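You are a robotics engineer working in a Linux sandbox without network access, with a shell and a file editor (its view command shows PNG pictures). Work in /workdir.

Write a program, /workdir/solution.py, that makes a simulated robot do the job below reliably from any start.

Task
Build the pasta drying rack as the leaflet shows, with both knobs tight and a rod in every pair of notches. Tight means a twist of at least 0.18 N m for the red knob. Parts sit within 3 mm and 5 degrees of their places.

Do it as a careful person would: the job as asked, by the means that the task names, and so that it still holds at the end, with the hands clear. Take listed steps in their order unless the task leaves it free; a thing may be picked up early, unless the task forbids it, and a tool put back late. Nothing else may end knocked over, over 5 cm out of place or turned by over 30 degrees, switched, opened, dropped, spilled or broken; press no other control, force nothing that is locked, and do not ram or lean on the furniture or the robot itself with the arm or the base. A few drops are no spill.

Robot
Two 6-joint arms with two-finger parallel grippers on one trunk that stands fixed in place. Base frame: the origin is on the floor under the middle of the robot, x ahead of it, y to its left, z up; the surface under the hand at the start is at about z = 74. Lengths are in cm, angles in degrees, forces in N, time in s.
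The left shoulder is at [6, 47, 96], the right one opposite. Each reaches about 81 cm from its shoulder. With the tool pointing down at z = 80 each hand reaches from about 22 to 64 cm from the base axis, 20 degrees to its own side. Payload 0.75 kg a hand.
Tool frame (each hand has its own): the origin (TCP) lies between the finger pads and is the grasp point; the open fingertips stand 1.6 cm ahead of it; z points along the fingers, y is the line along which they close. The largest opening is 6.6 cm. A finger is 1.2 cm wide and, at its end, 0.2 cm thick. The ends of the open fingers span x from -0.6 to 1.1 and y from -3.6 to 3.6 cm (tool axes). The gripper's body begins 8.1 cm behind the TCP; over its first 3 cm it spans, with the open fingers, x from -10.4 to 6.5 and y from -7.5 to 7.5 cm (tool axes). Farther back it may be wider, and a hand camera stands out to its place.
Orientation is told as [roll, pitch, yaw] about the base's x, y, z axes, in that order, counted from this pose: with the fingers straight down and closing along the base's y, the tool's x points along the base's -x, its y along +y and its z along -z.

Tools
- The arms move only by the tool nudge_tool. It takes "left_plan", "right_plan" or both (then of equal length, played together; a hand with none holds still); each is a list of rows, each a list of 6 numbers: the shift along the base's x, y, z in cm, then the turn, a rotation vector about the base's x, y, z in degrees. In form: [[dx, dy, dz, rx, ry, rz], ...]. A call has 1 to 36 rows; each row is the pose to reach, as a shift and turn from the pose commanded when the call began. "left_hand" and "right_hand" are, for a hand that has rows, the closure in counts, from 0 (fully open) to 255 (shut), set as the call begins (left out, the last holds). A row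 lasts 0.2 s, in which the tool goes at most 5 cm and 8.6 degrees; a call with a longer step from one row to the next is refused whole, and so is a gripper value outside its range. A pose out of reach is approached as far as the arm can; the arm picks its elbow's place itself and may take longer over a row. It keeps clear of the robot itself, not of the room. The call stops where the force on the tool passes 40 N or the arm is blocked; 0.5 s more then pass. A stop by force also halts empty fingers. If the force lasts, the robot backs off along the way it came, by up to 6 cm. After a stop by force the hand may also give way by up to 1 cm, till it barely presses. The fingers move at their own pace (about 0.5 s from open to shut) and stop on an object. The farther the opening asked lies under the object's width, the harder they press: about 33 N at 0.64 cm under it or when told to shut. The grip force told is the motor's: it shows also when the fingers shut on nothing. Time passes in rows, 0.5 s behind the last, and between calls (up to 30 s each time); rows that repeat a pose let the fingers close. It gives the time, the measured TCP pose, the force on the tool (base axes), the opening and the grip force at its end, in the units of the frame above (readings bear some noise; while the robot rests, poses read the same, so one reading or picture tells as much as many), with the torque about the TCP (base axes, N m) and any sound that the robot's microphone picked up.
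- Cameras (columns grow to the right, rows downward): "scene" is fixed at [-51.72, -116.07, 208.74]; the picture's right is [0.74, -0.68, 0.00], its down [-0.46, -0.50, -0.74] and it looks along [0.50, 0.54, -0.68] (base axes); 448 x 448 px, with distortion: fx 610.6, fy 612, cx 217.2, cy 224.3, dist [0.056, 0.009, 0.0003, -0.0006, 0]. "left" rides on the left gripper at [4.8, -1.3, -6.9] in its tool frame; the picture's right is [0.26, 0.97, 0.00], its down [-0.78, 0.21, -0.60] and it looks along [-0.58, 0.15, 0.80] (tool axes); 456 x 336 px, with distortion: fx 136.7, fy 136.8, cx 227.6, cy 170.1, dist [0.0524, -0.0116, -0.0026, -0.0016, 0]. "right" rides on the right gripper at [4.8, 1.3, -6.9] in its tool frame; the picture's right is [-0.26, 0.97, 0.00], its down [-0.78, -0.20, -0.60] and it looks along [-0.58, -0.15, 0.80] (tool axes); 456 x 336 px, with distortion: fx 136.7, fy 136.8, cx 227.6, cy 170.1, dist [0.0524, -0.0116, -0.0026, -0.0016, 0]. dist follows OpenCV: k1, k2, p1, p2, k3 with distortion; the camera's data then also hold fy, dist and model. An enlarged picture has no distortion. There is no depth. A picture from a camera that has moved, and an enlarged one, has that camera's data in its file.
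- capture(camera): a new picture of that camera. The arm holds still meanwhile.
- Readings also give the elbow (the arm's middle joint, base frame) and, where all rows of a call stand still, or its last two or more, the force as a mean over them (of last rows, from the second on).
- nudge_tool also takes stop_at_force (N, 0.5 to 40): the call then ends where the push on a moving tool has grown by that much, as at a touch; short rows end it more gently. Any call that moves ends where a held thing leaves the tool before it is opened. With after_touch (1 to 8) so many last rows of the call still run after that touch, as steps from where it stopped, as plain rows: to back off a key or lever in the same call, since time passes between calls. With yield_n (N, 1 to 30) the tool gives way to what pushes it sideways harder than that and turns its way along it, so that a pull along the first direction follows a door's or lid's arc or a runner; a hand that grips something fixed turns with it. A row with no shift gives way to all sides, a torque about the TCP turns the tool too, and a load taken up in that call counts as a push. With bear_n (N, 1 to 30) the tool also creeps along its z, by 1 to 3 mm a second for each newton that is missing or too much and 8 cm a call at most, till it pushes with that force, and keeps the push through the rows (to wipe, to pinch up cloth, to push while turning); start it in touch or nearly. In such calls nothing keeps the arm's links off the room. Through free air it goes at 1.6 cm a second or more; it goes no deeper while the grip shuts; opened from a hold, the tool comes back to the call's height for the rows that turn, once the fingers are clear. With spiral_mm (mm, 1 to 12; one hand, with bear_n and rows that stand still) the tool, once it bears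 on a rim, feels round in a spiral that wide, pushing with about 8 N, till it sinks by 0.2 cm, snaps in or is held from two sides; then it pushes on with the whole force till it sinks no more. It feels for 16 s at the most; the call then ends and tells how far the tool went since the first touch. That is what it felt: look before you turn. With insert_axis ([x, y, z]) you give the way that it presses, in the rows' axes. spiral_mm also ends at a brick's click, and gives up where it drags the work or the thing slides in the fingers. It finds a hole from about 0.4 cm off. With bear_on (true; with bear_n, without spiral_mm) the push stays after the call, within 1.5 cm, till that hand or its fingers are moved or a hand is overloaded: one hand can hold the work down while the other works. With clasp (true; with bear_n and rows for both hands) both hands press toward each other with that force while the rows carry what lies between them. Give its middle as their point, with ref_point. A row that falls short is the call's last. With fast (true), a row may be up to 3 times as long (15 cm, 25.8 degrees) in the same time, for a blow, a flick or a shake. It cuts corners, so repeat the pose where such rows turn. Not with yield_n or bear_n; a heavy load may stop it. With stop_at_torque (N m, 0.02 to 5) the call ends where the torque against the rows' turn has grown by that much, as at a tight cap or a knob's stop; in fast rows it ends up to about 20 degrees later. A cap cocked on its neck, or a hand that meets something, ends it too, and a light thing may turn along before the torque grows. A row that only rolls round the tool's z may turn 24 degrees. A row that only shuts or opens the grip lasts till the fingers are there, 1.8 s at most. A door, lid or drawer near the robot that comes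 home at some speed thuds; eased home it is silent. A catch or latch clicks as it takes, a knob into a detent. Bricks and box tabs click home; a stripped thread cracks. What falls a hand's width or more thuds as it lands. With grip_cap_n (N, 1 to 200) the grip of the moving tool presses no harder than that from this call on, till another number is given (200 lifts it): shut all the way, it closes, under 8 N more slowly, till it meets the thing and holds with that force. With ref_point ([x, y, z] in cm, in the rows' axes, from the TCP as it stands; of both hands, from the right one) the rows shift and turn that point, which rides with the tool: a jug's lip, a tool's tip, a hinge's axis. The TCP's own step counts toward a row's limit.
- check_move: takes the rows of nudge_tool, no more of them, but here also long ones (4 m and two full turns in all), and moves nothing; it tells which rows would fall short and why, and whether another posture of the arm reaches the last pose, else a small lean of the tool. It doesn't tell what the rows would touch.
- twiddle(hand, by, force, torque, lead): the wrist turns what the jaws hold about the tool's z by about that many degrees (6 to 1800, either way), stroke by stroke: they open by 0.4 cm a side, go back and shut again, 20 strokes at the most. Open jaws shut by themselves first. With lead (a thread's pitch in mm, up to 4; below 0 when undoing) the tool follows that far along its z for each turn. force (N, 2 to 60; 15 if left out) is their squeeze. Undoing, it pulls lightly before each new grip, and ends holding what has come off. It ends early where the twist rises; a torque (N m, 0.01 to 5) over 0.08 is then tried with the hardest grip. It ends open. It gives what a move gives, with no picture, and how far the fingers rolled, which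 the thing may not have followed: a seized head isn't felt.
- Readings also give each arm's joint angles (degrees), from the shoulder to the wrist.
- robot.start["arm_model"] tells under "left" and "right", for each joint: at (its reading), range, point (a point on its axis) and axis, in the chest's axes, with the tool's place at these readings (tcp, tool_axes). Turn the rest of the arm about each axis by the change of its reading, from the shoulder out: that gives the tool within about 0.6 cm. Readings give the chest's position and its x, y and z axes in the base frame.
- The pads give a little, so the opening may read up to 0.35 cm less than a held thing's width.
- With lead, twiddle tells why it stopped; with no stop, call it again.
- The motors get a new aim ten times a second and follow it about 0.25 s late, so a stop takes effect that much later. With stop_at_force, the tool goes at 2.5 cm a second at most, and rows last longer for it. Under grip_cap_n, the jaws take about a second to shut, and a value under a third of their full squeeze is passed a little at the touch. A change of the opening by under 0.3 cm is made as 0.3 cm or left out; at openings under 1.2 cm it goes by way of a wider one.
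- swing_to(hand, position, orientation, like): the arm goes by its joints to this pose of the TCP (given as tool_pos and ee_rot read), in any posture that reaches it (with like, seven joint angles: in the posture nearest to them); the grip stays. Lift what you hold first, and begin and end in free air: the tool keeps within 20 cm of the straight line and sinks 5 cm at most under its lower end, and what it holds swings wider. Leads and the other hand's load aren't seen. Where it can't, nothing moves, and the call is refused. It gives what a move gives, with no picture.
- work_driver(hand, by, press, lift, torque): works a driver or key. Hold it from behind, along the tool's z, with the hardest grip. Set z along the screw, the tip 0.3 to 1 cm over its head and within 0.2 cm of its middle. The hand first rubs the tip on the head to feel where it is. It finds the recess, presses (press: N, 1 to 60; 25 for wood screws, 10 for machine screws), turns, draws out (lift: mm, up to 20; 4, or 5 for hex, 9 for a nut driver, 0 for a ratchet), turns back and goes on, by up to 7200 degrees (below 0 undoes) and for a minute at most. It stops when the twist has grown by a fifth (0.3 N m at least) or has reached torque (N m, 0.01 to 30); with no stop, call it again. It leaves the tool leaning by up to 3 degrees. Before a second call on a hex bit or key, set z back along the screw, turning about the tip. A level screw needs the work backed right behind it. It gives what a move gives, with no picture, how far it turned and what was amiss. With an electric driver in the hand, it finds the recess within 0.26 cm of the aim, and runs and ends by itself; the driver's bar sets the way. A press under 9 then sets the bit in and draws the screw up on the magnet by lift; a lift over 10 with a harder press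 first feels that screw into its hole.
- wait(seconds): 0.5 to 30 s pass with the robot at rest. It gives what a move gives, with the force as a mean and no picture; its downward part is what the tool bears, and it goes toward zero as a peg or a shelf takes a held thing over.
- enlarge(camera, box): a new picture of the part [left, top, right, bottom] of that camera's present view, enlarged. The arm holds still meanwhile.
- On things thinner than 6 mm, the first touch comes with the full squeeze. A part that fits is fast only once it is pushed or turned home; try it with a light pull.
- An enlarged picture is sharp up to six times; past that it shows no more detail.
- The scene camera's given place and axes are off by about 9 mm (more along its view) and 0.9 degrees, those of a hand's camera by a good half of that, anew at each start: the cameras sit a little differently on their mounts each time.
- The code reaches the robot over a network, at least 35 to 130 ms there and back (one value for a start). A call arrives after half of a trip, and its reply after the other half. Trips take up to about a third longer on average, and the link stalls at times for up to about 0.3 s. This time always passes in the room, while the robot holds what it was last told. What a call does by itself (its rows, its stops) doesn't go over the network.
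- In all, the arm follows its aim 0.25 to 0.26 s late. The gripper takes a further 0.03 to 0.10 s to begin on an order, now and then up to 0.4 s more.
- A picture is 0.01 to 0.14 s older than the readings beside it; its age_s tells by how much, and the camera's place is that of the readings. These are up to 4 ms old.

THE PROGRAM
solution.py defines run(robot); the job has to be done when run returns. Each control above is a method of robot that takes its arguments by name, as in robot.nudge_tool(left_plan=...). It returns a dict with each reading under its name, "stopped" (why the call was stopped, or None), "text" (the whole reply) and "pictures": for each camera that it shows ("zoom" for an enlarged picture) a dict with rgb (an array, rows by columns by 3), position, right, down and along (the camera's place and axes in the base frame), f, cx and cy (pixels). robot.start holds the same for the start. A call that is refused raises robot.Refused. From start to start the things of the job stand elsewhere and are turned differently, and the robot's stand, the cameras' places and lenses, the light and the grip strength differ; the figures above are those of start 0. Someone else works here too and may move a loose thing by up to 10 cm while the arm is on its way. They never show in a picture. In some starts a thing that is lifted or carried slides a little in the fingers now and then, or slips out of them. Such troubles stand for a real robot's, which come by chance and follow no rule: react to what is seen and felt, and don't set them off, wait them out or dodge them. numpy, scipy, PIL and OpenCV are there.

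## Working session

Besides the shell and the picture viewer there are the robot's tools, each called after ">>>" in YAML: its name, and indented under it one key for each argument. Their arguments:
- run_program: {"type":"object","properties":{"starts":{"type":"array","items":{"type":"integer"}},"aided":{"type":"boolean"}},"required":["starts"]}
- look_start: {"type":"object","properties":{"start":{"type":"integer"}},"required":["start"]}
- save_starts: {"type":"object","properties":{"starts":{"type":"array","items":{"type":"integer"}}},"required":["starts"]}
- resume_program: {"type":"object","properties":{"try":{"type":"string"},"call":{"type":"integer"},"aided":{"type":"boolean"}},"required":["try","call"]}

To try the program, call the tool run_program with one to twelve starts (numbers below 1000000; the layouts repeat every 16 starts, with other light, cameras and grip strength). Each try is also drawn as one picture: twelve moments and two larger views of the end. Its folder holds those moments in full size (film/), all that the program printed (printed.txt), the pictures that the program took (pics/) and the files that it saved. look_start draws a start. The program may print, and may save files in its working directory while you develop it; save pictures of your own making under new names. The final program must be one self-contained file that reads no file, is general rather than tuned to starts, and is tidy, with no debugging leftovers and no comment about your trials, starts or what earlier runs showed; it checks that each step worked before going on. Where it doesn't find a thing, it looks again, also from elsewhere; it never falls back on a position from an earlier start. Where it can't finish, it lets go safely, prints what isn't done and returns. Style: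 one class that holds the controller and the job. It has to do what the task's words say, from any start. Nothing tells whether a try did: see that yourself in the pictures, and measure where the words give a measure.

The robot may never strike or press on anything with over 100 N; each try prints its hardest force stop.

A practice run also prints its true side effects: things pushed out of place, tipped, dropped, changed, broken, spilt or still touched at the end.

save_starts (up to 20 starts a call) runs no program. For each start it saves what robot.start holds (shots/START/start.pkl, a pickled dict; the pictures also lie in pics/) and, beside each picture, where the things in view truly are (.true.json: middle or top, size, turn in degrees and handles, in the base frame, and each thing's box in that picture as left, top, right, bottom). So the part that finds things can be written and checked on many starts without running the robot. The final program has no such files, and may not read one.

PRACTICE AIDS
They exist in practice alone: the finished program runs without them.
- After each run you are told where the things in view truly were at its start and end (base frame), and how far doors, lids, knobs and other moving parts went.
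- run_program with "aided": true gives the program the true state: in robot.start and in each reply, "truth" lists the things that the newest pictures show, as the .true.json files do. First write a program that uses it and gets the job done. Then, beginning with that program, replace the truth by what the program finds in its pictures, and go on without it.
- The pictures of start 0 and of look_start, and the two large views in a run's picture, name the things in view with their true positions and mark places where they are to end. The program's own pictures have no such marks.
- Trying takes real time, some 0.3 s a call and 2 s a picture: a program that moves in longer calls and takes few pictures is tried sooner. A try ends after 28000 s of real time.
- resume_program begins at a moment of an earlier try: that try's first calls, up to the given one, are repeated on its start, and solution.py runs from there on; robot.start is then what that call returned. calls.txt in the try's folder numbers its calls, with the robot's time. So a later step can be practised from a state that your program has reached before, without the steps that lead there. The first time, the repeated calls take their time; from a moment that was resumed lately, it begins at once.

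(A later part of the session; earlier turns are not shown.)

```bash
cd /workdir; cat src/e_state.py src/f_motion.py src/g_plan.py
```

```text
    # ------------------------------------------------------------------ what is known: the Kalman filter

    def add(self, name, kind):
        """A thing with six unknowns: an arm's joint offsets, or else its pose on its parent."""
        size = len(self.cov)
        self.cov = np.pad(self.cov, (0, 6))
        self.things.append(SimpleNamespace(name=name, kind=kind, shape=self.shapes.get(kind), parent=None, pose=np.eye(4),
                                           slot=slice(size, size + 6), seat=None, lost=kind in self.shapes, fallen=False, spot=None))
        return self.things[-1]

    def where(self, thing, view=None):
        """Pose in the base frame, now or when a picture was taken."""
        if thing is None:
            return np.eye(4)
        if thing.kind == "arm":
            return self.forward(thing.name, (view.joints[thing.name] if view else thing.joints) + thing.bias)
        return self.where(thing.parent, view) @ thing.pose

    def middle(self, part):
        return carry(self.where(part), (part.shape.low + part.shape.high)[None] / 2)[0]

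    def relation(self, thing, frame, view=None):
        """Pose of a thing in another's frame, and its derivative by all unknowns."""
        pose, slope = self.where(thing, view), np.zeros((6, len(self.cov)))
        for link, sign in ((thing, 1), (frame, -1)):
            while link:
                if link.kind == "arm":
                    joints = (view.joints[link.name] if view else link.joints) + link.bias
                    slope[:, link.slot] += sign * self.joint_twists(link.name, joints, pose)
                else:
                    slope[:, link.slot] += sign * adjoint(invert(pose) @ self.where(link, view))
                link = link.parent
        return invert(self.where(frame, view)) @ pose, slope

    def doubt(self, thing, frame, point):
        """Standard deviations, along the base's axes, of a point of a thing as seen from a frame."""
        pose = self.where(thing)
        slope = (adjoint(invert(shift(*point)) @ pose) @ self.relation(thing, frame)[1])[:3]
        return np.sqrt(np.diag(slope @ self.cov @ slope.T))

    def loosen(self, thing, shifts, degrees, frame=None):
        """Allows for a thing having moved, along and about the axes of a frame (or the base's, at its middle)."""
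        pose = self.where(thing)
        if frame is None:
            frame = shift(*self.middle(thing)) if thing.shape else pose
        lever = adjoint(invert(pose) @ frame)
        self.cov[thing.slot, thing.slot] += lever @ variance(shifts, degrees) @ lever.T

    def put(self, thing, parent, pose, shifts, degrees):
        """Forgets what was known of a thing's pose and starts from a new one."""
        thing.parent, thing.pose, thing.lost = parent, pose, False
        self.cov[thing.slot] = self.cov[:, thing.slot] = 0
        self.loosen(thing, shifts, degrees)

    def attach(self, thing, parent):
        """From now on the thing rides on another parent; None is the table."""
        change = np.eye(len(self.cov))
        thing.pose, change[thing.slot] = self.relation(thing, parent)
        thing.parent, self.cov = parent, change @ self.cov @ change.T

    def correct(self, thing, frame, seen, information, gradient=0, view=None):
        """Iterated Kalman update from a measured pose of a thing in another's frame."""
        applied = np.zeros(len(self.cov))
        for _ in range(2):
            pose, slope = self.relation(thing, frame, view)
            spread = self.cov @ slope.T
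            gain = spread @ np.linalg.inv(np.eye(6) + information @ slope @ spread)
            step = gain @ (information @ (to_twist(invert(pose) @ seen) + slope @ applied) + gradient) - applied
            applied += step
            for each in self.things:
                if each.kind == "arm":
                    each.bias = each.bias + step[each.slot]
                else:
                    each.pose = each.pose @ to_pose(step[each.slot])
        self.cov = self.cov - gain @ information @ spread.T
        self.cov = (self.cov + self.cov.T) / 2

    # ------------------------------------------------------------------ looking

    def photograph(self, arm, points=None):
        """An enlarged picture of the given points, or else of all that lies ahead of the fingers."""
        low, high = np.array([78, 0]), np.array([378, 220])
        if points is not None:
            pixels = self.project(arm.lens, carry(invert(self.where(arm.camera)), points))
            low, high = np.clip([pixels.min(0) - 8, pixels.max(0) + 8], 0, PICTURE)
        size = np.clip(((high - low) / PICTURE).max(), 1 / 5, 1) * PICTURE
        corner = np.clip((low + high - size) / 2, 0, PICTURE - size)
        picture = self.call("enlarge", camera=arm.name, box=[int(v) for v in (*corner, *(corner + size))])["pictures"]["zoom"]
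        image = cv2.GaussianBlur(picture["rgb"].astype(np.float32), (0, 0), 0.6)
        tints = self.tints(image)
        tints = tints[np.abs(tints - arm.usual_green)[:, :2].max(1) < 0.1]
        if len(tints) > 2000:
            arm.green = np.median(tints, 0)
        return SimpleNamespace(arm=arm, image=image, green=arm.green, focal=picture["f"], size=np.array(image.shape[1::-1]),
                               centre=np.array([picture["cx"], picture["cy"]]),
                               joints={each.name: each.joints for each in self.arms})

    def scene(self, view, things):
        """Shapes of things with their poses in a picture's camera."""
        back = invert(self.where(view.arm.camera, view))
        return [(thing.shape, back @ self.where(thing, view)) for thing in things if thing.shape and not thing.lost]

    def sight(self, view, thing):
        """Fits a thing in a picture near where it is expected; None if it doesn't show there."""
        guess, slope = self.relation(thing, view.arm.camera, view)
        own = adjoint(shift(*(thing.shape.low + thing.shape.high) / 2))
        noise = own @ variance(0.012, 0.08) @ own.T
        if view.arm not in (thing, thing.parent):
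            lever = adjoint(invert(guess) @ invert(view.arm.camera.pose))
            noise += lever @ variance(0.025, 0.08) @ lever.T
        others = self.scene(view, [each for each in self.things if each is not thing])
        fit = self.fit(view, thing.shape, guess, slope @ self.cov @ slope.T + 4 * noise, others)
        if fit:
            damping = np.linalg.inv(np.eye(6) + fit.information @ noise)
            fit.information, fit.gradient = damping @ fit.information, damping @ fit.gradient
        return fit

    def measure(self, view, thing):
        """Updates a thing's pose from a picture. Tells whether it was there, or None if it was out of sight."""
        return self.accept(view, thing, self.sight(view, thing))

    def accept(self, view, thing, fit):
        if fit and fit.quality > 0.42:
            self.correct(thing, view.arm.camera, fit.pose, fit.information, fit.gradient, view)
        return fit and fit.quality > 0.42

    def follow(self, view, moves):
        """Measures things that may have moved by about so much, or now and then by much more. `moves` are for `loosen`."""
        known, best = self.cov, None
        for scale in (1, 5, 15):
            self.cov = known.copy()
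            for thing, shifts, degrees, frame in moves:
                self.loosen(thing, np.multiply(shifts, scale), np.multiply(degrees, scale), frame)
            fits = [self.sight(view, move[0]) for move in moves]
            ratings = [fit.quality + 0.5 * min(fit.weakest, 0.5) for fit in fits if fit]
            rating = sum(ratings) - 0.05 * np.log(scale) * len(ratings) ** 0.5
            if best is None or rating > best[0]:
                best = rating, fits, self.cov
            if min(ratings, default=1) > 0.92:
                break
        self.cov = best[2]
        return [self.accept(view, moves[0][0], best[1][0])] + [self.measure(view, move[0]) for move in moves[1:]]

    def track(self, view, thing, shifts, degrees, frame=None):
        return self.follow(view, [(thing, shifts, degrees, frame)])[0]
    # ------------------------------------------------------------------ driving the arms

    def call(self, tool, **arguments):
        reply = getattr(self.robot, tool)(**arguments)
        if "time" in reply:
            self.note(reply)
        return reply

    def note(self, reply):
        """Takes in the readings; the coarse joint angles are refined by the tool's pose."""
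        weights = np.diag([100, 100, 100, 700, 700, 700.0]) ** 2
        for arm in self.arms:
            rotation = Rotation.from_euler("xyz", reply[f"{arm.name}_ee_rot"], degrees=True).as_rotvec()
            pose = to_pose(np.r_[reply[f"{arm.name}_tool_pos"], rotation]) @ TOOL_DOWN
            joints = np.radians(np.delete(reply[f"{arm.name}_joint angles"], 2)) * JOINT_SIGNS[arm.name]
            slope = self.joint_twists(arm.name, joints, pose)
            miss = to_twist(invert(self.forward(arm.name, joints)) @ pose)
            arm.joints = joints + np.linalg.solve(slope.T @ weights @ slope + 1e6 * np.eye(6), slope.T @ weights @ miss)
            arm.opening, arm.twist = reply[f"{arm.name}_opening"], -pose[:3, 2] @ reply[f"{arm.name}_moment"]
            arm.shape, arm.gripping = self.finger_shape(arm.opening), reply[f"{arm.name}_grip_force"] > 5

    def give(self, arm, joints, point, force):
        """How far the aim of the soft joints must lead for the tool to push with a force at one of its points."""
        frame = shift(*carry(self.forward(arm.name, joints), np.array([point]))[0])
        return self.joint_twists(arm.name, joints, frame)[:3].T @ force / JOINT_STIFFNESS

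    def sag(self, arm, joints):
        return self.give(arm, joints, (0, 0, -12), (0, 0, 10)) * (0, 1.08, 0.8, 0, 0, 0)

    def swing(self, arm, aim):
        """Goes to joint aims by the joints. Unlike rows this is absolute, and can pass a straight wrist."""
        pose = self.forward(arm.name, aim) @ TOOL_DOWN
        try:
            reply = self.call("swing_to", hand=arm.name, position=pose[:3, 3].tolist(),
                              orientation=Rotation.from_matrix(pose[:3, :3]).as_euler("xyz", degrees=True).tolist(),
                              like=np.insert(np.degrees(aim) * JOINT_SIGNS[arm.name], 2, 0).tolist())
        except self.robot.Refused:
            return False
        arm.aim = arm.joints if reply["stopped"] else aim
        return not reply["stopped"]

    def anchor(self, arm):
        """Makes the motors' aim known again, where the arm stands."""
        arm.aim, arm.lag, arm.trim = arm.joints + self.sag(arm, arm.joints), np.zeros(6), np.zeros(6)
        self.swing(arm, arm.aim.clip(*JOINT_LIMITS))

    def send(self, arm, aims, **options):
        """Sends joint aims as rows. Tells whether all were played."""
        poses = [self.forward(arm.name, arm.aim)]
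        for before, aim in zip([arm.aim, *aims], aims):
            step = gap(poses[-1], self.forward(arm.name, aim))
            limit = 8.2 if np.abs(aim - before)[:5].any() else 23.5
            count = int(max(np.linalg.norm(step[:3]) / 4.7, np.degrees(np.linalg.norm(step[3:])) / limit)) + 1
            poses += list(self.forward(arm.name, np.linspace(before, aim, count + 1)[1:]))
        for first in range(0, len(poses) - 1, 36):
            rows = np.array([gap(poses[first], pose) for pose in poses[first + 1:first + 37]])
            rows[:, 3:] = np.degrees(rows[:, 3:])
            reply = self.call("nudge_tool", **{f"{arm.name}_plan": rows.round(4).tolist()}, **options)
            if reply["stopped"] or "out of reach" in reply["text"]:
                self.anchor(arm)
                return False
        arm.aim = aims[-1]
        return True

    def play(self, arm, aims, **options):
        """Plays joint aims, and minds the loads. Tells whether all were played."""
        bends = np.array([arm.aim, *aims])[:, 4]
        straight = np.flatnonzero((np.abs(bends[1:]) < 0.2) | (bends[1:] * bends[:-1] < 0))
        if len(straight) and np.abs(bends - bends[0]).max() > 0.2:
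            first, last = straight[0], straight[np.argmax(np.diff(straight, append=999) > 1)] + 1
            last = min(last, len(aims) - 1)
            done = (self.send(arm, aims[:first] or [arm.aim], **options)
                    and (self.swing(arm, aims[last]) or self.send(arm, aims[first:last + 1]))
                    and (last + 1 == len(aims) or self.play(arm, aims[last + 1:])))
        else:
            done = self.send(arm, aims, **options)
        for each in self.arms:
            if each.load and each.opening < 0.1:
                self.drop(each)
        return done

    def drop(self, arm):
        """Notes that a hand has lost its load."""
        part, arm.load = arm.load, None
        self.attach(part, None)
        part.lost = part.fallen = True
        raise RuntimeError(f"{part.name} slipped out of the {arm.name} hand")

    def drive(self, arm, path, pace=1.0, free=True, **options):
        """Follows true joint waypoints, leading each joint by its sag and stiction. `free` means out of touch."""
        path = np.vstack([arm.joints, np.array(path) - arm.bias])
        path = np.where(np.ptp(path, axis=0) < SMALLEST_STEP, arm.joints, path)
        path = np.vstack([path[:1]] + [np.linspace(a, b, 4)[1:] for a, b in zip(path, path[1:])])
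        poses = self.forward(arm.name, path)
        effort = np.r_[0, np.cumsum(np.max([np.linalg.norm(np.diff(poses[:, :3, 3], axis=0), axis=1) / 4.2,
                                            np.linalg.norm(np.diff(poses[:, :3, :3], axis=0), axis=(1, 2)) / 0.19,
                                            np.abs(np.diff(path, axis=0)).max(1) / 0.17], 0) / pace + 1e-9)]
        steps = np.ones(int(effort[-1] + 1.6))
        steps[-1] = 0.4
        marks = np.cumsum(steps) / steps.sum() * effort[-1]
        aims, before, arm.lag = [], arm.joints, np.zeros(6)
        for joints in np.column_stack([np.interp(marks, effort, column) for column in path.T]):
            arm.lag = np.where(np.abs(joints - before) > 0.0003, np.sign(joints - before) * JOINT_STICTION, arm.lag)
            aims.append(joints + self.sag(arm, joints) + arm.lag + arm.trim)
            before = joints
        arrived = self.play(arm, aims, **options)
        if arrived and free:
            arm.trim = np.clip(arm.trim + before - arm.joints, -0.035, 0.035)
        walk = np.abs(np.diff(path, axis=0)).sum(0).clip(0, 1)
        self.cov[arm.slot, arm.slot] += np.diag(walk * np.radians(0.03) ** 2)
        return arrived

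    def glide(self, arm, goal, pace=0.5, **options):
        """Moves the tool along a straight line to a true pose."""
        start, path = self.where(arm), [arm.joints + arm.bias]
        step = gap(start, goal)
        for share in np.linspace(0, 1, 2 + int(np.linalg.norm(step[:3]) / 1.5 + 6 * np.linalg.norm(step[3:])))[1:]:
            pose, joints = advance(start, share * step), path[-1]
            for _ in range(3):
                slope = self.joint_twists(arm.name, joints, pose) * [[1], [1], [1], [15], [15], [15]]
                miss = to_twist(invert(self.forward(arm.name, joints)) @ pose) * [1, 1, 1, 15, 15, 15]
                joints = joints + np.linalg.solve(slope.T @ slope + 2 * np.eye(6), slope.T @ miss)
            path.append(joints)
        return self.drive(arm, path[1:], pace, **options)

    def raise_by(self, arm, height, pace=0.5, **options):
        return self.glide(arm, shift(z=height) @ self.where(arm), pace, **options)

    def settle(self, arm, goal, point=FINGERTIP, tolerance=(0.08, 0.08, 0.25), degrees=0.7, tries=4):
        """Brings a point of the tool within tolerance of where a goal pose puts it; by the wrist alone if that will do."""
        lever, tolerance = shift(*point), np.r_[tolerance, np.full(3, np.radians(degrees))]
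        for attempt in range(tries + 1):
            joints, now = arm.joints + arm.bias, self.where(arm) @ lever
            miss = gap(now, goal @ lever) / tolerance
            if np.abs(miss).max() < 1 or attempt == tries:
                return np.abs(miss).max() < 1
            slope = self.joint_twists(arm.name, joints, shift(*now[:3, 3]))[:, 3:] / tolerance[:, None]
            step = np.linalg.lstsq(slope, miss, rcond=0.02)[0]
            fine = np.abs(miss - slope @ step).max() < 0.9
            if not (self.drive(arm, [joints + np.r_[0, 0, 0, step]]) if fine else self.glide(arm, goal, 0.4)):
                return False

    @staticmethod
    def resting(arm):
        """The present aim without the lead for stiction, under which the joints would creep on."""
        lag, arm.lag = arm.lag, np.zeros(6)
        return arm.aim - lag

    def roll(self, arm, degrees, pace, **options):
        """Turns the last joint to an angle, by `pace` degrees a row."""
        aim, rows = self.resting(arm), 1 + int(abs(np.degrees(arm.aim[5]) - degrees) / pace)
        return self.play(arm, list(np.linspace(aim, np.r_[aim[:5], np.radians(degrees)], rows + 1)[1:]), **options)

    @staticmethod
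    def counts(opening):
        return int(np.clip(round((MAX_OPENING - opening) * 255 / MAX_OPENING), 0, 255))

    def set_fingers(self, arm, opening):
        """Opens the fingers to a width, or shuts them hard for 0."""
        self.play(arm, [self.resting(arm)], **{f"{arm.name}_hand": self.counts(opening)})

    # ------------------------------------------------------------------ keeping clear, and paths

    @staticmethod
    def hand_spheres(arm, opening):
        """Rows of x, y, z and radius that cover the gripper, in the tool's frame."""
        fingers = [(1.25, (0.05, 0.55), 0.1, 0.25), (0.5, (-0.2, 0.65), 0.28, 0.38), (-0.6, (-0.45, 0.7), 0.58, 0.55),
                   (-2.0, (-0.8, 0.7), 1.0, 0.85), (-3.7, (-1.3, 0.9), 1.4, 1.2), (-5.7, (-2.0, 1.6), 1.6, 1.6)]
        side = 1.5 if arm.name == "right" else -1.5
        return np.array([(x, s * (opening / 2 + y), z, r) for z, xs, y, r in fingers for x in xs for s in (-1, 1)]
                        + [(x, y, -9.8, 1.8) for x in (-1.8, 0.8) for y in (-6.1, -3.1, 0, 3.1, 6.1)]
                        + [(5.5, side, -8.6, 1.5), (3.3, side, -9.0, 1.2), (-8.2, 0, -11.5, 3.4), (-5, 0, -12.5, 2.6),
                           (-0.7, 0, -12.5, 3.8), (0, 0, -16.5, 3.8), (0, 0, -20, 4.0)])

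    def body(self, arm, joints, opening, loaded=True):
        """Centres and radii of spheres that cover an arm, and what it holds, at many joint sets."""
        spheres = self.hand_spheres(arm, opening)
        if loaded and arm.load:
            low, high, rounding = HULLS[arm.load.kind]
            radius = rounding + np.min(np.subtract(high, low)) * 0.65 + 0.2
            axes = [np.linspace(a, b, 2 + int((b - a) / 2.4)) if b - a > 3 else [(a + b) / 2] for a, b in zip(low, high)]
            points = carry(arm.load.pose, np.stack(np.meshgrid(*axes), -1).reshape(-1, 3))
            spheres = np.vstack([spheres, np.c_[points, np.full(len(points), radius)]])
        links = self.links(arm.name, joints)
        along = np.arange(5, 31, 5.0)[:, None]
        points = [carry(links[6], spheres[:, :3]), carry(links[3], along * (-1, 0, 0)), carry(links[1], along[2:] * (0, 0, 1))]
        return np.concatenate(points, -2), np.r_[spheres[:, 3], np.full(10, 4.2)]

    @staticmethod
    def lookup(layer, points):
        """Values of a table map under points."""
        rows = np.clip((points[..., 0] - MAP_X[0, 0]) / CELL + 0.5, 0, layer.shape[0] - 1).astype(int)
        columns = np.clip((points[..., 1] - MAP_Y[0, 0]) / CELL + 0.5, 0, layer.shape[1] - 1).astype(int)
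        return layer[rows, columns]

    @staticmethod
    def to_hull(kind, pose, points):
        low, high, rounding = HULLS[kind]
        points = (points - pose[:3, 3]) @ pose[:3, :3]
        return np.linalg.norm(points - np.clip(points, low, high), axis=-1) - rounding

    def obstacles(self, *ignore):
        """Kinds and poses of the parts that lie or stand somewhere."""
        return [(part.kind, self.where(part)) for part in self.parts
                if not part.lost and part not in ignore and part.parent not in self.arms]

    @staticmethod
    def walled(obstacles):
        """The obstacles, with walls in place of the fitted bearers: a hand is hard to get out from under them."""
        return obstacles + [(kind, shift(z=z) @ pose) for kind, pose in obstacles
                            if kind == "bearer" and pose[2, 3] > TABLE_Z + 15 for z in (-10, -5, 6)]

    def room(self, points, obstacles):
        """Distance of points from the table, the robot's platform and all that stands on the table."""
        x, height = points[..., 0], points[..., 2] - TABLE_Z
        free = np.minimum(height, np.hypot((x - PLATFORM_X).clip(0), (points[..., 2] - PLATFORM_Z).clip(0)) - PLATFORM_MARGIN)
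        free = np.minimum(free, np.hypot(self.lookup(self.to_rest, points), np.maximum(height - 1.7, 0)))
        free = np.minimum(free, np.hypot(self.lookup(self.to_leaflet, points), np.maximum(height - 32, 0)))
        for kind, pose in obstacles:
            near = height < pose[2, 3] - TABLE_Z + 12 + 19 * abs(pose[2, 2]) * (kind in ("upright", "rod"))
            free[near] = np.minimum(free[near], self.to_hull(kind, pose, points[near]))
        return free

    def clearance(self, arm, joints, opening, obstacles, loaded=True, other_arm=True):
        """Free distance round each sphere of an arm at many joint sets, with the spheres' radii."""
        points, radii = self.body(arm, joints, opening, loaded)
        free = self.room(points, obstacles)
        column = np.linalg.norm(points[..., :-10, :] - SHOULDER[arm.name] + (0, 0, 4), axis=-1) - 11
        free[..., :-10] = np.minimum(free[..., :-10], column)
        if other_arm:
            other = self.other(arm)
            low, high = points.min((0, 1)) - 10, points.max((0, 1)) + 10
            for centre, radius in zip(*self.body(other, other.joints + other.bias, other.opening)):
                if (centre > low).all() and (centre < high).all():
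                    free = np.minimum(free, np.linalg.norm(points - centre, axis=-1) - radius)
        return free - radii, radii

    def other(self, arm):
        return self.left if arm is self.right else self.right

    def postures(self, arm, stages):
        """Joints for the first of some arrays of tool poses, and what it costs to reach them all; inf if out of reach."""
        choices = []
        for roll in (0, np.pi):
            joints = [self.inverse(arm.name, stages[0], roll)]
            joints += [self.inverse(arm.name, poses, joints[0][..., 3]) for poses in stages[1:]]
            joints = np.array(joints)
            room = np.minimum(joints - JOINT_LIMITS[0], JOINT_LIMITS[1] - joints).min(-1)
            bend = joints[..., 2] - ELBOW_BEND
            cost = (4 * np.exp(-8 * room.clip(0)) + 30 * np.exp(-7 * bend.clip(0)) + 0.4 * np.abs(joints[..., 3])
                    + 3 * np.exp(-(joints[..., 4] / 0.3) ** 2) + 3 * np.abs(joints - joints[0])[..., 3])
            choices.append((joints, np.where((room > 0.05) & (bend > 0.3), cost, np.inf).max(0)))
        (joints, cost), (flipped, flipped_cost) = choices
        return np.where((cost <= flipped_cost)[:, None], joints, flipped), np.minimum(cost, flipped_cost)

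    def rate(self, arm, stages, opening, obstacles, loaded=False):
        """Like `postures`, with a cost for passing near things, and inf for touching them."""
        joints, cost = self.postures(arm, stages)
        opening = np.broadcast_to(opening, cost.shape)
        for width in np.unique(opening):
            for stage in joints[:2]:
                index = np.flatnonzero(np.isfinite(cost) & (opening == width))
                if len(index):
                    free, radii = self.clearance(arm, stage[index], width, obstacles, loaded, False)
                    cost[index] += np.where(free.min(1) > 0, np.exp(-4 * free.clip(0) / (radii + 0.2)).sum(1), np.inf)
        return joints, cost

    @staticmethod
    def segment(start, end):
        """Joint sets from one to another. The forearm doesn't roll while the wrist is straight, as poses can't tell it."""
        joints = np.linspace(start, end, 3 + int(np.linalg.norm((end - start) * JOINT_LEVERS) / 2.2))
        share = np.r_[0, np.cumsum(ramp(np.abs(joints[1:, 4] + joints[:-1, 4]), 0.4, 1.0) + 1e-3)]
        joints[:, 3] = start[3] + (end[3] - start[3]) * share / share[-1]
        return joints[1:]

    def route(self, arm, goal, opening):
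        """Joint waypoints to a goal that keep well clear of everything, or None."""
        start, obstacles = arm.joints + arm.bias, self.obstacles()

        def free(joints):
            return self.clearance(arm, joints, opening, obstacles)[0].min(1)

        def apart(a, b):
            return np.linalg.norm((a - b) * JOINT_LEVERS, axis=-1)

        ends = free(np.array([start, goal]))

        def needed(joints):
            near_ends = np.minimum(ends[0] + 0.06 * margin * apart(joints, start), ends[1] + 0.06 * margin * apart(joints, goal))
            return np.minimum(near_ends - 0.5, margin)

        def passable(a, b):
            joints = self.segment(a, b)
            return (free(joints) > needed(joints)).all()

        def exits(joints):
            x, y, z, back = self.random.normal((0, 0, 6, 6), (5, 5, 6, 4), (30, 4)).T
            return self.inverse(arm.name, shift(x, y, z) @ self.forward(arm.name, joints) @ shift(z=-back), joints[3])

        def straightened(way):
            if len(way) == 1:
                return way[1:]
            far = next((i for i in range(len(way) - 1, 1, -1) if passable(way[0], way[i])), 1)
            return np.vstack([self.segment(way[0], way[far]), straightened(way[far:])])

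        for scatter, margin in ((0.1, 3), (0.25, 2.5), (0.45, 2), (0.25, 1.2)):
            if passable(start, goal):
                return self.segment(start, goal)
            nodes = start + self.random.uniform(-0.3, 1.3, (240, 1)).clip(0, 1) * (goal - start)
            nodes[:, 1:3] += self.random.uniform(0, 1, (240, 1)) * (TUCKED - nodes[:, 1:3])
            nodes += scatter * self.random.normal(0, 1, (240, 6))
            nodes = np.vstack([nodes, exits(start), exits(goal)]).clip(*JOINT_LIMITS * 0.97)
            nodes = np.vstack([start, goal, nodes[(free(nodes) > needed(nodes) + 0.5) & (nodes[:, 2] > 0.5) & (np.abs(nodes[:, 4]) > 0.4)]])
            lengths, checked = (apart(nodes[:, None], nodes) + 4) ** 1.6, set()
            for _ in range(120):
                before = shortest_path(lengths, indices=1, return_predecessors=True)[1]
                if before[0] < 0:
                    break
                path = [0]
                while path[-1] != 1:
                    path.append(before[path[-1]])
                for a, b in zip(path, path[1:]):
                    if (a, b) not in checked and not passable(nodes[a], nodes[b]):
                        lengths[a, b] = lengths[b, a] = 0
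                        break
                    checked.add((a, b))
                else:
                    return straightened(nodes[path])
        return None

    def travel(self, arm, goal, opening=None):
        """Takes the arm to true joint angles round all obstacles, setting the fingers on the way."""
        options = {} if opening is None else {f"{arm.name}_hand": self.counts(opening)}
        for _ in range(4):
            path = self.route(arm, goal, max(arm.opening, opening or 0))
            if path is None:
                self.raise_by(arm, np.clip(84 - self.where(arm)[2, 3], 0, 3))
            elif self.drive(arm, path, **options) and np.abs(arm.joints + arm.bias - goal).max() < 0.5:
                return
        raise RuntimeError(f"the {arm.name} arm found no way")

    def go(self, arm, pose, opening=None):
        """Takes the tool to a pose, or to one above it if there is no room."""
        joints, cost = self.postures(arm, [shift(z=np.arange(0, 16, 3)) @ pose])
        free = self.clearance(arm, joints[0], MAX_OPENING, self.obstacles(), other_arm=False)[0].min(1)
        self.travel(arm, joints[0, np.argmax(np.minimum(free, 3.5) - 99 * np.isinf(cost))], opening)

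    def withdraw(self, arm):
        """Takes an arm out to its own side."""
        pose = upright_tool(33, 0.9 * SHOULDER[arm.name][1] - 8 * (arm is self.right), 104)
        if np.linalg.norm(gap(self.where(arm), pose)) > 2:
            self.go(arm, pose)
```

```bash
cd /workdir; cat src/h_survey.py src/j_site.py
```

```text
    # ------------------------------------------------------------------ finding the parts

    def top_view(self, views):
        """The table from above: how much each cell looks like each material, and which cells were seen."""
        cells = np.stack([MAP_X, MAP_Y, np.full_like(MAP_X, TABLE_Z + 1.3)], -1)
        layers, total = np.zeros(MAP_X.shape + (7,), np.float32), np.full(MAP_X.shape, 1e-9, np.float32)
        for view in views:
            raised = [t for t in self.things if t.shape and (t.kind == "arm" or self.middle(t)[2] > TABLE_Z + 8)]
            rows, columns = np.mgrid[:view.size[1]:4, :view.size[0]:4]
            depth = self.cast(self.scene(view, raised), self.rays(view, np.c_[columns.ravel(), rows.ravel()]))[0]
            clear = cv2.erode((depth > 500).reshape(rows.shape).astype(np.float32), np.ones((5, 5)), borderValue=0)
            camera = self.where(view.arm.camera, view)
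            pixels = self.project(view, carry(invert(camera), cells)).astype(np.float32)
            sight = cells - camera[:3, 3]
            weight = cv2.remap(clear, pixels / 4, None, cv2.INTER_LINEAR) * (sight[..., 2] ** 2 / (sight ** 2).sum(-1)) ** 6
            seen = weight > 1e-5
            colours = cv2.remap(view.image, pixels, None, cv2.INTER_LINEAR)[seen]
            layers[seen] += weight[seen, None] * self.likeness(colours, view.green)
            total[seen] += weight[seen]
        return layers / total[..., None]

    @staticmethod
    def distances(mask):
        """How far each map cell lies from a mask."""
        return cv2.distanceTransform((~mask).astype(np.uint8), cv2.DIST_L2, 5) * CELL

    def grown(self, mask, distance):
        """A map mask grown by a distance, or shrunk by a negative one."""
        return self.distances(~mask) > -distance if distance < 0 else self.distances(mask) <= distance

    def covered(self, parts, margin):
        """The map cells that lie under parts."""
        return self.under([(part.kind, self.where(part)) for part in parts], margin)

    def under(self, hulls, margin):
        mask = np.zeros(MAP_X.shape, bool)
        for kind, pose in hulls:
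            middle = carry(pose, np.mean(HULLS[kind][:2], 0)[None])[0]
            cells = np.stack([MAP_X, MAP_Y, np.full_like(MAP_X, middle[2])], -1)
            near = np.hypot(MAP_X - middle[0], MAP_Y - middle[1]) < 17 + margin
            mask[near] |= self.to_hull(kind, pose, cells[near]) <= margin
        return mask

    def map_table(self, layers):
        """Maps the table top and the leaflet that stands on it."""
        green = self.grown(self.grown(layers[..., GREEN] > 0.6, -1), 1)
        labels, sizes = cv2.connectedComponentsWithStats(self.grown(green, 1.5).astype(np.uint8))[1:3]
        outline = cv2.convexHull(cv2.findNonZero((green & (labels == 1 + sizes[1:, 4].argmax())).astype(np.uint8)))
        table = cv2.fillConvexPoly(np.zeros(MAP_X.shape, np.uint8), outline, 1).astype(bool)
        foreign = cv2.blur(layers[..., GREEN], (9, 9)) < 0.3
        leaflet = self.grown(self.grown(foreign & (MAP_X > 45) & self.grown(table, 3), -8), 9.5)
        self.table, self.to_leaflet = table & ~leaflet, self.distances(leaflet)

    def map_rest(self, layers):
        """Maps the walnut rest that the rods lie on."""
        found = [part for part in self.parts if not part.lost and part.parent not in self.arms]
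        known = self.covered([part for part in found if part.kind != "rod"], 1.5)
        near = self.covered([part for part in found if part.kind == "rod" and not part.seat], 7) | (self.to_rest < 1)
        rest = (layers[..., WALNUT] > 0.5) & self.grown(self.table, -2) & near & ~known
        self.to_rest = self.distances(self.grown(self.grown(rest, 1.2), -1.2))

    @staticmethod
    def spots(layer, half_length, half_width):
        """Yields the poses at which a rectangle stands out in a map layer, best first."""
        size = int((half_length + 2.5) / CELL)
        x, y = np.mgrid[-size:size + 1, -size:size + 1] * CELL
        angles = np.radians(np.arange(0, 180, 2.5 if half_width < 1 else 5 if half_length > half_width else 180))
        scores = []
        for angle in angles:
            edge = np.maximum(np.abs(x * np.cos(angle) + y * np.sin(angle)) - half_length,
                              np.abs(y * np.cos(angle) - x * np.sin(angle)) - half_width)
            inside, ring = ramp(edge, 0.15, -0.15), ramp(edge, 0.15, 0.5) * ramp(edge, 1.6, 1.3)
            scores.append(cv2.filter2D(layer, -1, inside / inside.sum() - 0.8 * ring / ring.sum(), borderType=cv2.BORDER_CONSTANT))
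        angle, score = angles[np.argmax(scores, 0)], np.max(scores, 0)
        while score.max() > 0.22:
            cell = np.unravel_index(score.argmax(), score.shape)
            pose = shift(MAP_X[cell], MAP_Y[cell], TABLE_Z) @ turn("z", angle[cell])
            yield pose
            along, across = np.abs(np.stack([MAP_X - MAP_X[cell], MAP_Y - MAP_Y[cell]], -1) @ pose[:2, :2]).transpose(2, 0, 1)
            score[(along < half_length + 2) & (across < half_width + 1.2)] = 0

    def recognise(self, part, poses, views, shifts, degrees, parent=None):
        """Takes the one of several poses that fits the pictures best. Tells whether any fits."""
        ratings = []
        for pose in poses:
            self.put(part, parent, pose, shifts, degrees)
            fits = [fit for fit in (self.sight(view, part) for view in views) if fit]
            ratings.append(sum((0.6 * fit.quality + 0.4 * fit.weakest) * fit.count for fit in fits) / (10 + sum(fit.count for fit in fits)))
        self.put(part, parent, poses[int(np.argmax(ratings))], shifts, degrees)
        return max(ratings) > 0.33 and any([self.measure(view, part) for view in views])

    def nearest_views(self, views, point, count):
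        """The pictures that show a point best."""
        def badness(view):
            camera = self.where(view.arm.camera, view)
            pixel = self.project(view, carry(invert(camera), point[None]))[0]
            outside = (np.abs(pixel / view.size - (0.5, 0.35)) - (0.35, 0.25)).clip(0).sum()
            return np.linalg.norm(point - camera[:3, 3]) + 100 * outside
        return sorted(views, key=badness)[:count]

    def identify(self, part, spot, views):
        """Finds out how a part lies at a spot of the table, or leaves it lost as it was."""
        pose, ways = part.pose, LYING[part.kind][3] + TUMBLED.get(part.kind, []) * part.fallen
        if part.kind == "rod" or part.fallen:
            spread = (0.7, 0.7, 0.6), (2, 2, 10) if part.kind == "knob" else 2
        else:
            spread = (1.0, 1.0, 0.01), (0.03, 0.03, 3)
        if not self.recognise(part, [spot @ way for way in ways], views, *spread):
            part.pose, part.lost = pose, True
        part.spot = spot

    def detect(self, kind, views, layers):
        """Looks for the lost parts of a kind in the top view."""
        material, half_length, half_width, _ = LYING[kind]
        missing = [part for part in self.parts if part.lost and part.kind == kind]
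        if not missing:
            return
        others = [part for part in self.parts if not part.lost and self.middle(part)[2] < TABLE_Z + 8]
        layer = layers[..., material] + layers[..., STEEL] * (kind == "base" and self.seats[0].done)
        layer *= self.grown(self.table, -1) * ~self.covered([part for part in others if LYING[part.kind][0] == material], 0.5)
        if kind == "bearer":
            layer *= (self.to_rest > 1) * ~self.covered([part for part in others if part.kind == "rod"], 0.5)
        for _, spot in zip(range(len(missing) + 3), self.spots(layer, half_length, half_width)):
            spot = spot @ spin("z", 180 * (spot[:2, 0] @ missing[0].pose[:2, 0] < 0))
            self.identify(missing[0], spot, self.nearest_views(views, spot[:3, 3], 3))
            missing = [part for part in missing if part.lost]
            if not missing:
                break

    def look_over(self, point, distance, yaw=0, arms=None):
        """A picture of the surroundings of a point, from a free place above it."""
        yaws, lean, back = np.mgrid[-90:91:30, 0:61:15, 0:13:4].reshape(3, -1)
        for arm in arms or self.arms:
            heading = np.degrees(np.arctan2(*(point - SHOULDER[arm.name])[1::-1]))
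            poses = upright_tool(*point, heading + yaws, lean) @ shift(-3, 0, -distance - back)
            joints, cost = self.rate(arm, [poses, poses @ shift(z=3)], MAX_OPENING, self.obstacles(), True)
            if np.isfinite(cost).any():
                self.withdraw(self.other(arm))
                best = np.argmin(cost + lean / 20 + back / 4 + np.abs(yaws - yaw) / 45)
                self.travel(arm, joints[0, best], None if arm.load else MAX_OPENING)
                return self.photograph(arm)
        raise RuntimeError("no hand can look there")

    def survey(self, offset=0.0):
        """Pictures of the whole table, each arm over its own half."""
        views = []
        for arm, ys in ((self.left, (12, 40)), (self.right, (-58, -33, -9))):
            stops = [(x, y) for i, y in enumerate(ys) for x in ((29, 44), (44, 29))[i % 2]]
            for x, y in stops if arm is self.left else stops[::-1]:
                self.go(arm, upright_tool(x - offset, y + offset, 104, lean=x - 31), None if arm.load else MAX_OPENING)
                views.append(self.photograph(arm))
                if not arm.load:
                    self.measure(views[-1], arm)
        return views

    def take_stock(self, views):
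        """Checks the loose parts against the pictures of a survey, and finds those that are lost."""
        if self.table is None:
            self.map_table(self.top_view(views))
            self.detect("base", views, self.top_view(views))
            for view in views if not self.base.lost else []:
                self.measure(view, self.base)
            self.map_table(self.top_view(views))
        for part in self.parts[1:]:
            if not part.lost and not part.seat and part.parent not in self.arms:
                near = self.nearest_views(views, self.middle(part), 2)
                seen = [self.track(view, part, (0.1, 0.1, 0.002), (0.03, 0.03, 0.5)) for view in near]
                part.lost = False in seen and True not in seen
        layers = self.top_view(views)
        for kind in ("base", "upright", "rod", "tray", "knob", "bearer"):
            self.detect(kind, views, layers)
        self.map_rest(self.top_view(views))
    # ------------------------------------------------------------------ the rack's site

    def rack_seats(self):
        """The places of the parts on the base, in the leaflet's order, and the seats that each rests on."""
        def seat(kind, pose, *on):
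            return SimpleNamespace(kind=kind, pose=pose, on=on or [ground], part=None, done=False)

        ground, top = SimpleNamespace(pose=np.eye(4), part=self.base), BASE_TOP + POST_LENGTH
        uprights = [seat("upright", shift(x, 0, BASE_TOP)) for x in (SOCKET_X, -SOCKET_X)]
        bearers = [seat("bearer", post.pose @ shift(z=POST_LENGTH) @ spin("z", 90), post) for post in uprights]
        knobs = [seat("knob", bearer.pose @ shift(z=BEARER_TOP), bearer) for bearer in bearers]
        rods = [seat("rod", shift(0, side * y, top + NOTCH_FLOOR + ROD_RADIUS) @ spin("y", 90), *bearers)
                for y in NOTCHES[::-1] for side in (1, -1)]  # side by side in turn, or their weight would tilt the uprights
        return [seat("tray", shift(z=BASE_TOP)), *uprights, *bearers, *knobs, *rods]

    def rack_obstacles(self, site, kind):
        """The base at a site, and what stands on it by the time that a kind is fetched."""
        order = list(PART_COUNTS)
        return self.walled([("base", site)] + [(seat.kind, site @ seat.pose) for seat in self.seats
                                               if order.index(seat.kind) <= order.index(kind) and seat.kind != "rod"])

    def wanted(self, seat, target, obstacles):
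        """What each grasp costs for fitting a part at a seat; inf if it won't do."""
        grasps = self.grasps[seat.kind]
        cost = np.full(len(grasps.cost), np.inf)
        cost[grasps.final] = self.placings(self.right, seat.kind, target, grasps.poses[grasps.final], obstacles)[0]
        return cost + grasps.cost

    def site_cost(self, site):
        """How awkward it is for the right arm to build the rack with the base at a site."""
        hulls = [("base", site)] + [(seat.kind, site @ seat.pose) for seat in self.seats]
        return sum(self.wanted(seat, hulls[i + 1][1], hulls[:min(i + 1, 8)]).min()
                   for i, seat in enumerate(self.seats) if seat.kind != "rod" or abs(seat.pose[1, 3]) > 11)

    @staticmethod
    def between(start, sites, shares):
        """Poses on the table at shares of the way from a start to one or more sites."""
        shares = np.reshape(shares, (-1,) + (1,) * (sites.ndim - 2))
        x, y = [start[i, 3] + shares * (sites[..., i, 3] - start[i, 3]) for i in (0, 1)]
        angle = np.arctan2(sites[..., :2, 0] @ start[:2, 1], sites[..., :2, 0] @ start[:2, 0])
        return shift(x, y, TABLE_Z) @ turn("z", np.arctan2(start[1, 0], start[0, 0]) + shares * angle)

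    def in_the_way(self, sites):
        """The loose parts, and for each of them the sites that the base can't slide to past it."""
        rim = np.array([(x, y, 1) for x in np.linspace(-14, 14, 13) for y in np.linspace(-6.5, 6.5, 6)])
        points = carry(self.between(self.where(self.base), sites, np.linspace(0, 1, 9)), rim)
        loose = [part for part in self.parts[1:] if not part.lost and not part.seat and part.parent not in self.arms]
        gaps = [self.to_hull(part.kind, self.where(part), points) for part in loose]
        gaps = np.array(gaps + [self.lookup(layer, points) for layer in (self.to_rest, self.to_leaflet, self.distances(~self.table))]).min(-1)
        blocked = (gaps.min(1) < np.minimum(gaps[:, 0] - 0.4, 2)) | (gaps[:, -1] < 2.5)
        return loose, blocked[:-3], blocked[-3:].any(0)

    def to_park(self, site):
        """The parts that lie in the base's way, or that could not be taken once the rack stands at a site."""
        loose, blocked, _ = self.in_the_way(site[None])
        return [part for part, blocks in zip(loose, blocked[:, 0]) if blocks or part.kind != "rod" and not np.isfinite(
            self.pickings(self.right, part.kind, self.where(part), self.rack_obstacles(site, part.kind))).any()]

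    def choose_site(self):
        """A place for the base where the right hand can stand straight over both studs."""
        start = self.where(self.base)
        x, y, angle = np.mgrid[26:54:2, -56:0:2, -60:61:12].reshape(3, -1)
        sites = shift(x, y, TABLE_Z) @ turn("z", np.arctan2(start[1, 0], start[0, 0]) + np.radians(angle))
        sockets = carry(sites, np.array([(SOCKET_X, 0, 0), (-SOCKET_X, 0, 0)]))
        distance = np.linalg.norm((sockets - SHOULDER["right"])[..., :2], axis=-1)
        keep = (distance.max(1) < 51.5) & (distance.min(1) > 28)
        sites, effort = sites[keep], (np.hypot(x - start[0, 3], y - start[1, 3]) / 8 + np.abs(angle) / 25)[keep]
        loose, blocked, barred = self.in_the_way(sites)
        rough = effort + np.array([2.5 + 10 * (part.kind == "rod") for part in loose]) @ blocked + 1000 * barred
        for _ in range(12):
            choices = []
            while len(choices) < 5 and rough.min() < 1000:
                site, cost = sites[rough.argmin()], rough.min() - 2.5 * blocked[:, rough.argmin()].sum()
                rough[np.linalg.norm((sites - site) * (10, 10, 10, 1), axis=(1, 2)) < 3.2] = 1000
                choices.append((cost + self.site_cost(site) + 2.5 * len(self.to_park(site)), site))
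            for cost, site in sorted(choices, key=lambda choice: choice[0]):
                if cost < np.inf and self.can_clear(site):
                    return site
        raise RuntimeError("there is no room for the rack within reach")

    def can_clear(self, site):
        """Reserves the base's way to a site, and tries out in thought whether all parts in it can be laid aside."""
        self.reserved = self.under([("base", pose) for pose in self.between(self.where(self.base), site, np.linspace(0, 1, 9))], 0.5)
        parts = self.to_park(site)
        poses = [part.pose for part in parts]
        try:
            for part in parts:
                arm, index = self.parking_grasp(part)
                place = self.parking_place(arm, part, self.grasps[part.kind].poses[index], site)
                if not place:
                    return False
                part.pose = place[0]
            return True
        finally:
            for part, pose in zip(parts, poses):
                part.pose = pose

    def parking_grasp(self, part):
        costs = np.array([self.pickings(arm, part.kind, self.where(part), self.obstacles(part)) for arm in self.arms])
        hand, index = np.unravel_index(np.argmin(costs + [[0], [20]]), costs.shape)
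        return self.arms[hand], index

    def park(self, part, site):
        arm, index = self.parking_grasp(part)
        self.pick(arm, part, index)
        self.lay_aside(arm, site)

    def slide_base(self, site):
        """Pinches a rail or a socket's wall and slides the base toward a site, as far as one grasp allows."""
        base, start, obstacles = self.base, self.where(self.base), self.obstacles(self.base)
        for share in (1, 0.7, 0.4):
            way = self.between(start, site, np.linspace(0, share, 4))
            costs = np.array([np.max([self.pickings(arm, "base", pose, obstacles) for pose in way], 0) for arm in self.arms])
            if np.isfinite(costs).any():
                break
        else:
            raise RuntimeError("the base is out of reach")
        hand, index = np.unravel_index(costs.argmin(), costs.shape)
        arm = self.arms[hand]
        self.withdraw(self.other(arm))
        self.close_on(arm, base, index)
        level, way = self.where(arm), gap(start, way[-1])
        count = int(max(np.linalg.norm(way[:2]) / 4, abs(way[5]) / 0.18)) + 1

        def flat(pose, step):
            return advance(pose, step * (1, 1, 0, 0, 0, 1))

        for goal in self.between(start, site, share * np.r_[np.linspace(0, 1, count + 1)[1:], 1]):
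            before = flat(level, gap(level, self.where(arm)))
            self.glide(arm, flat(base.pose, gap(base.pose, goal)) @ invert(base.pose) @ before, 0.35, free=False)
            base.pose = flat(level, gap(level, self.where(arm))) @ invert(before) @ base.pose
            self.loosen(base, (0.2, 0.2, 0.02), (0.1, 0.1, 5), shift(*before[:3, 3]))
            if arm.opening < 0.25 or not self.measure(self.photograph(arm), base):
                break
        self.glide(arm, self.where(arm), free=False)
        self.release(arm)
        self.put(base, None, self.between(base.pose, base.pose, 0)[0], (0.8, 0.8, 0.01), (0.03, 0.03, 3))
        if not self.measure(self.look_over(self.middle(base), 20, arms=[arm]), base):
            self.mislay(base, "is not where it was slid")

    def prepare_site(self):
        """Step 1: clears a site in the right arm's reach and slides the base there."""
        for _ in range(4):
            here = self.where(self.base)
            if self.site_cost(here) < SITE_LIMIT and not self.to_park(here):
                self.reserved = self.covered([self.base], 0.5)
                return
            for arm in self.arms:
                if arm.load:
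                    self.lay_aside(arm, here)
            site = here if self.site_cost(here) < SITE_LIMIT and self.can_clear(here) else self.choose_site()
            for part in self.to_park(site):
                self.park(part, site)
            if site is not here:
                self.slide_base(site)
        raise RuntimeError("the base could not be brought within reach")
```

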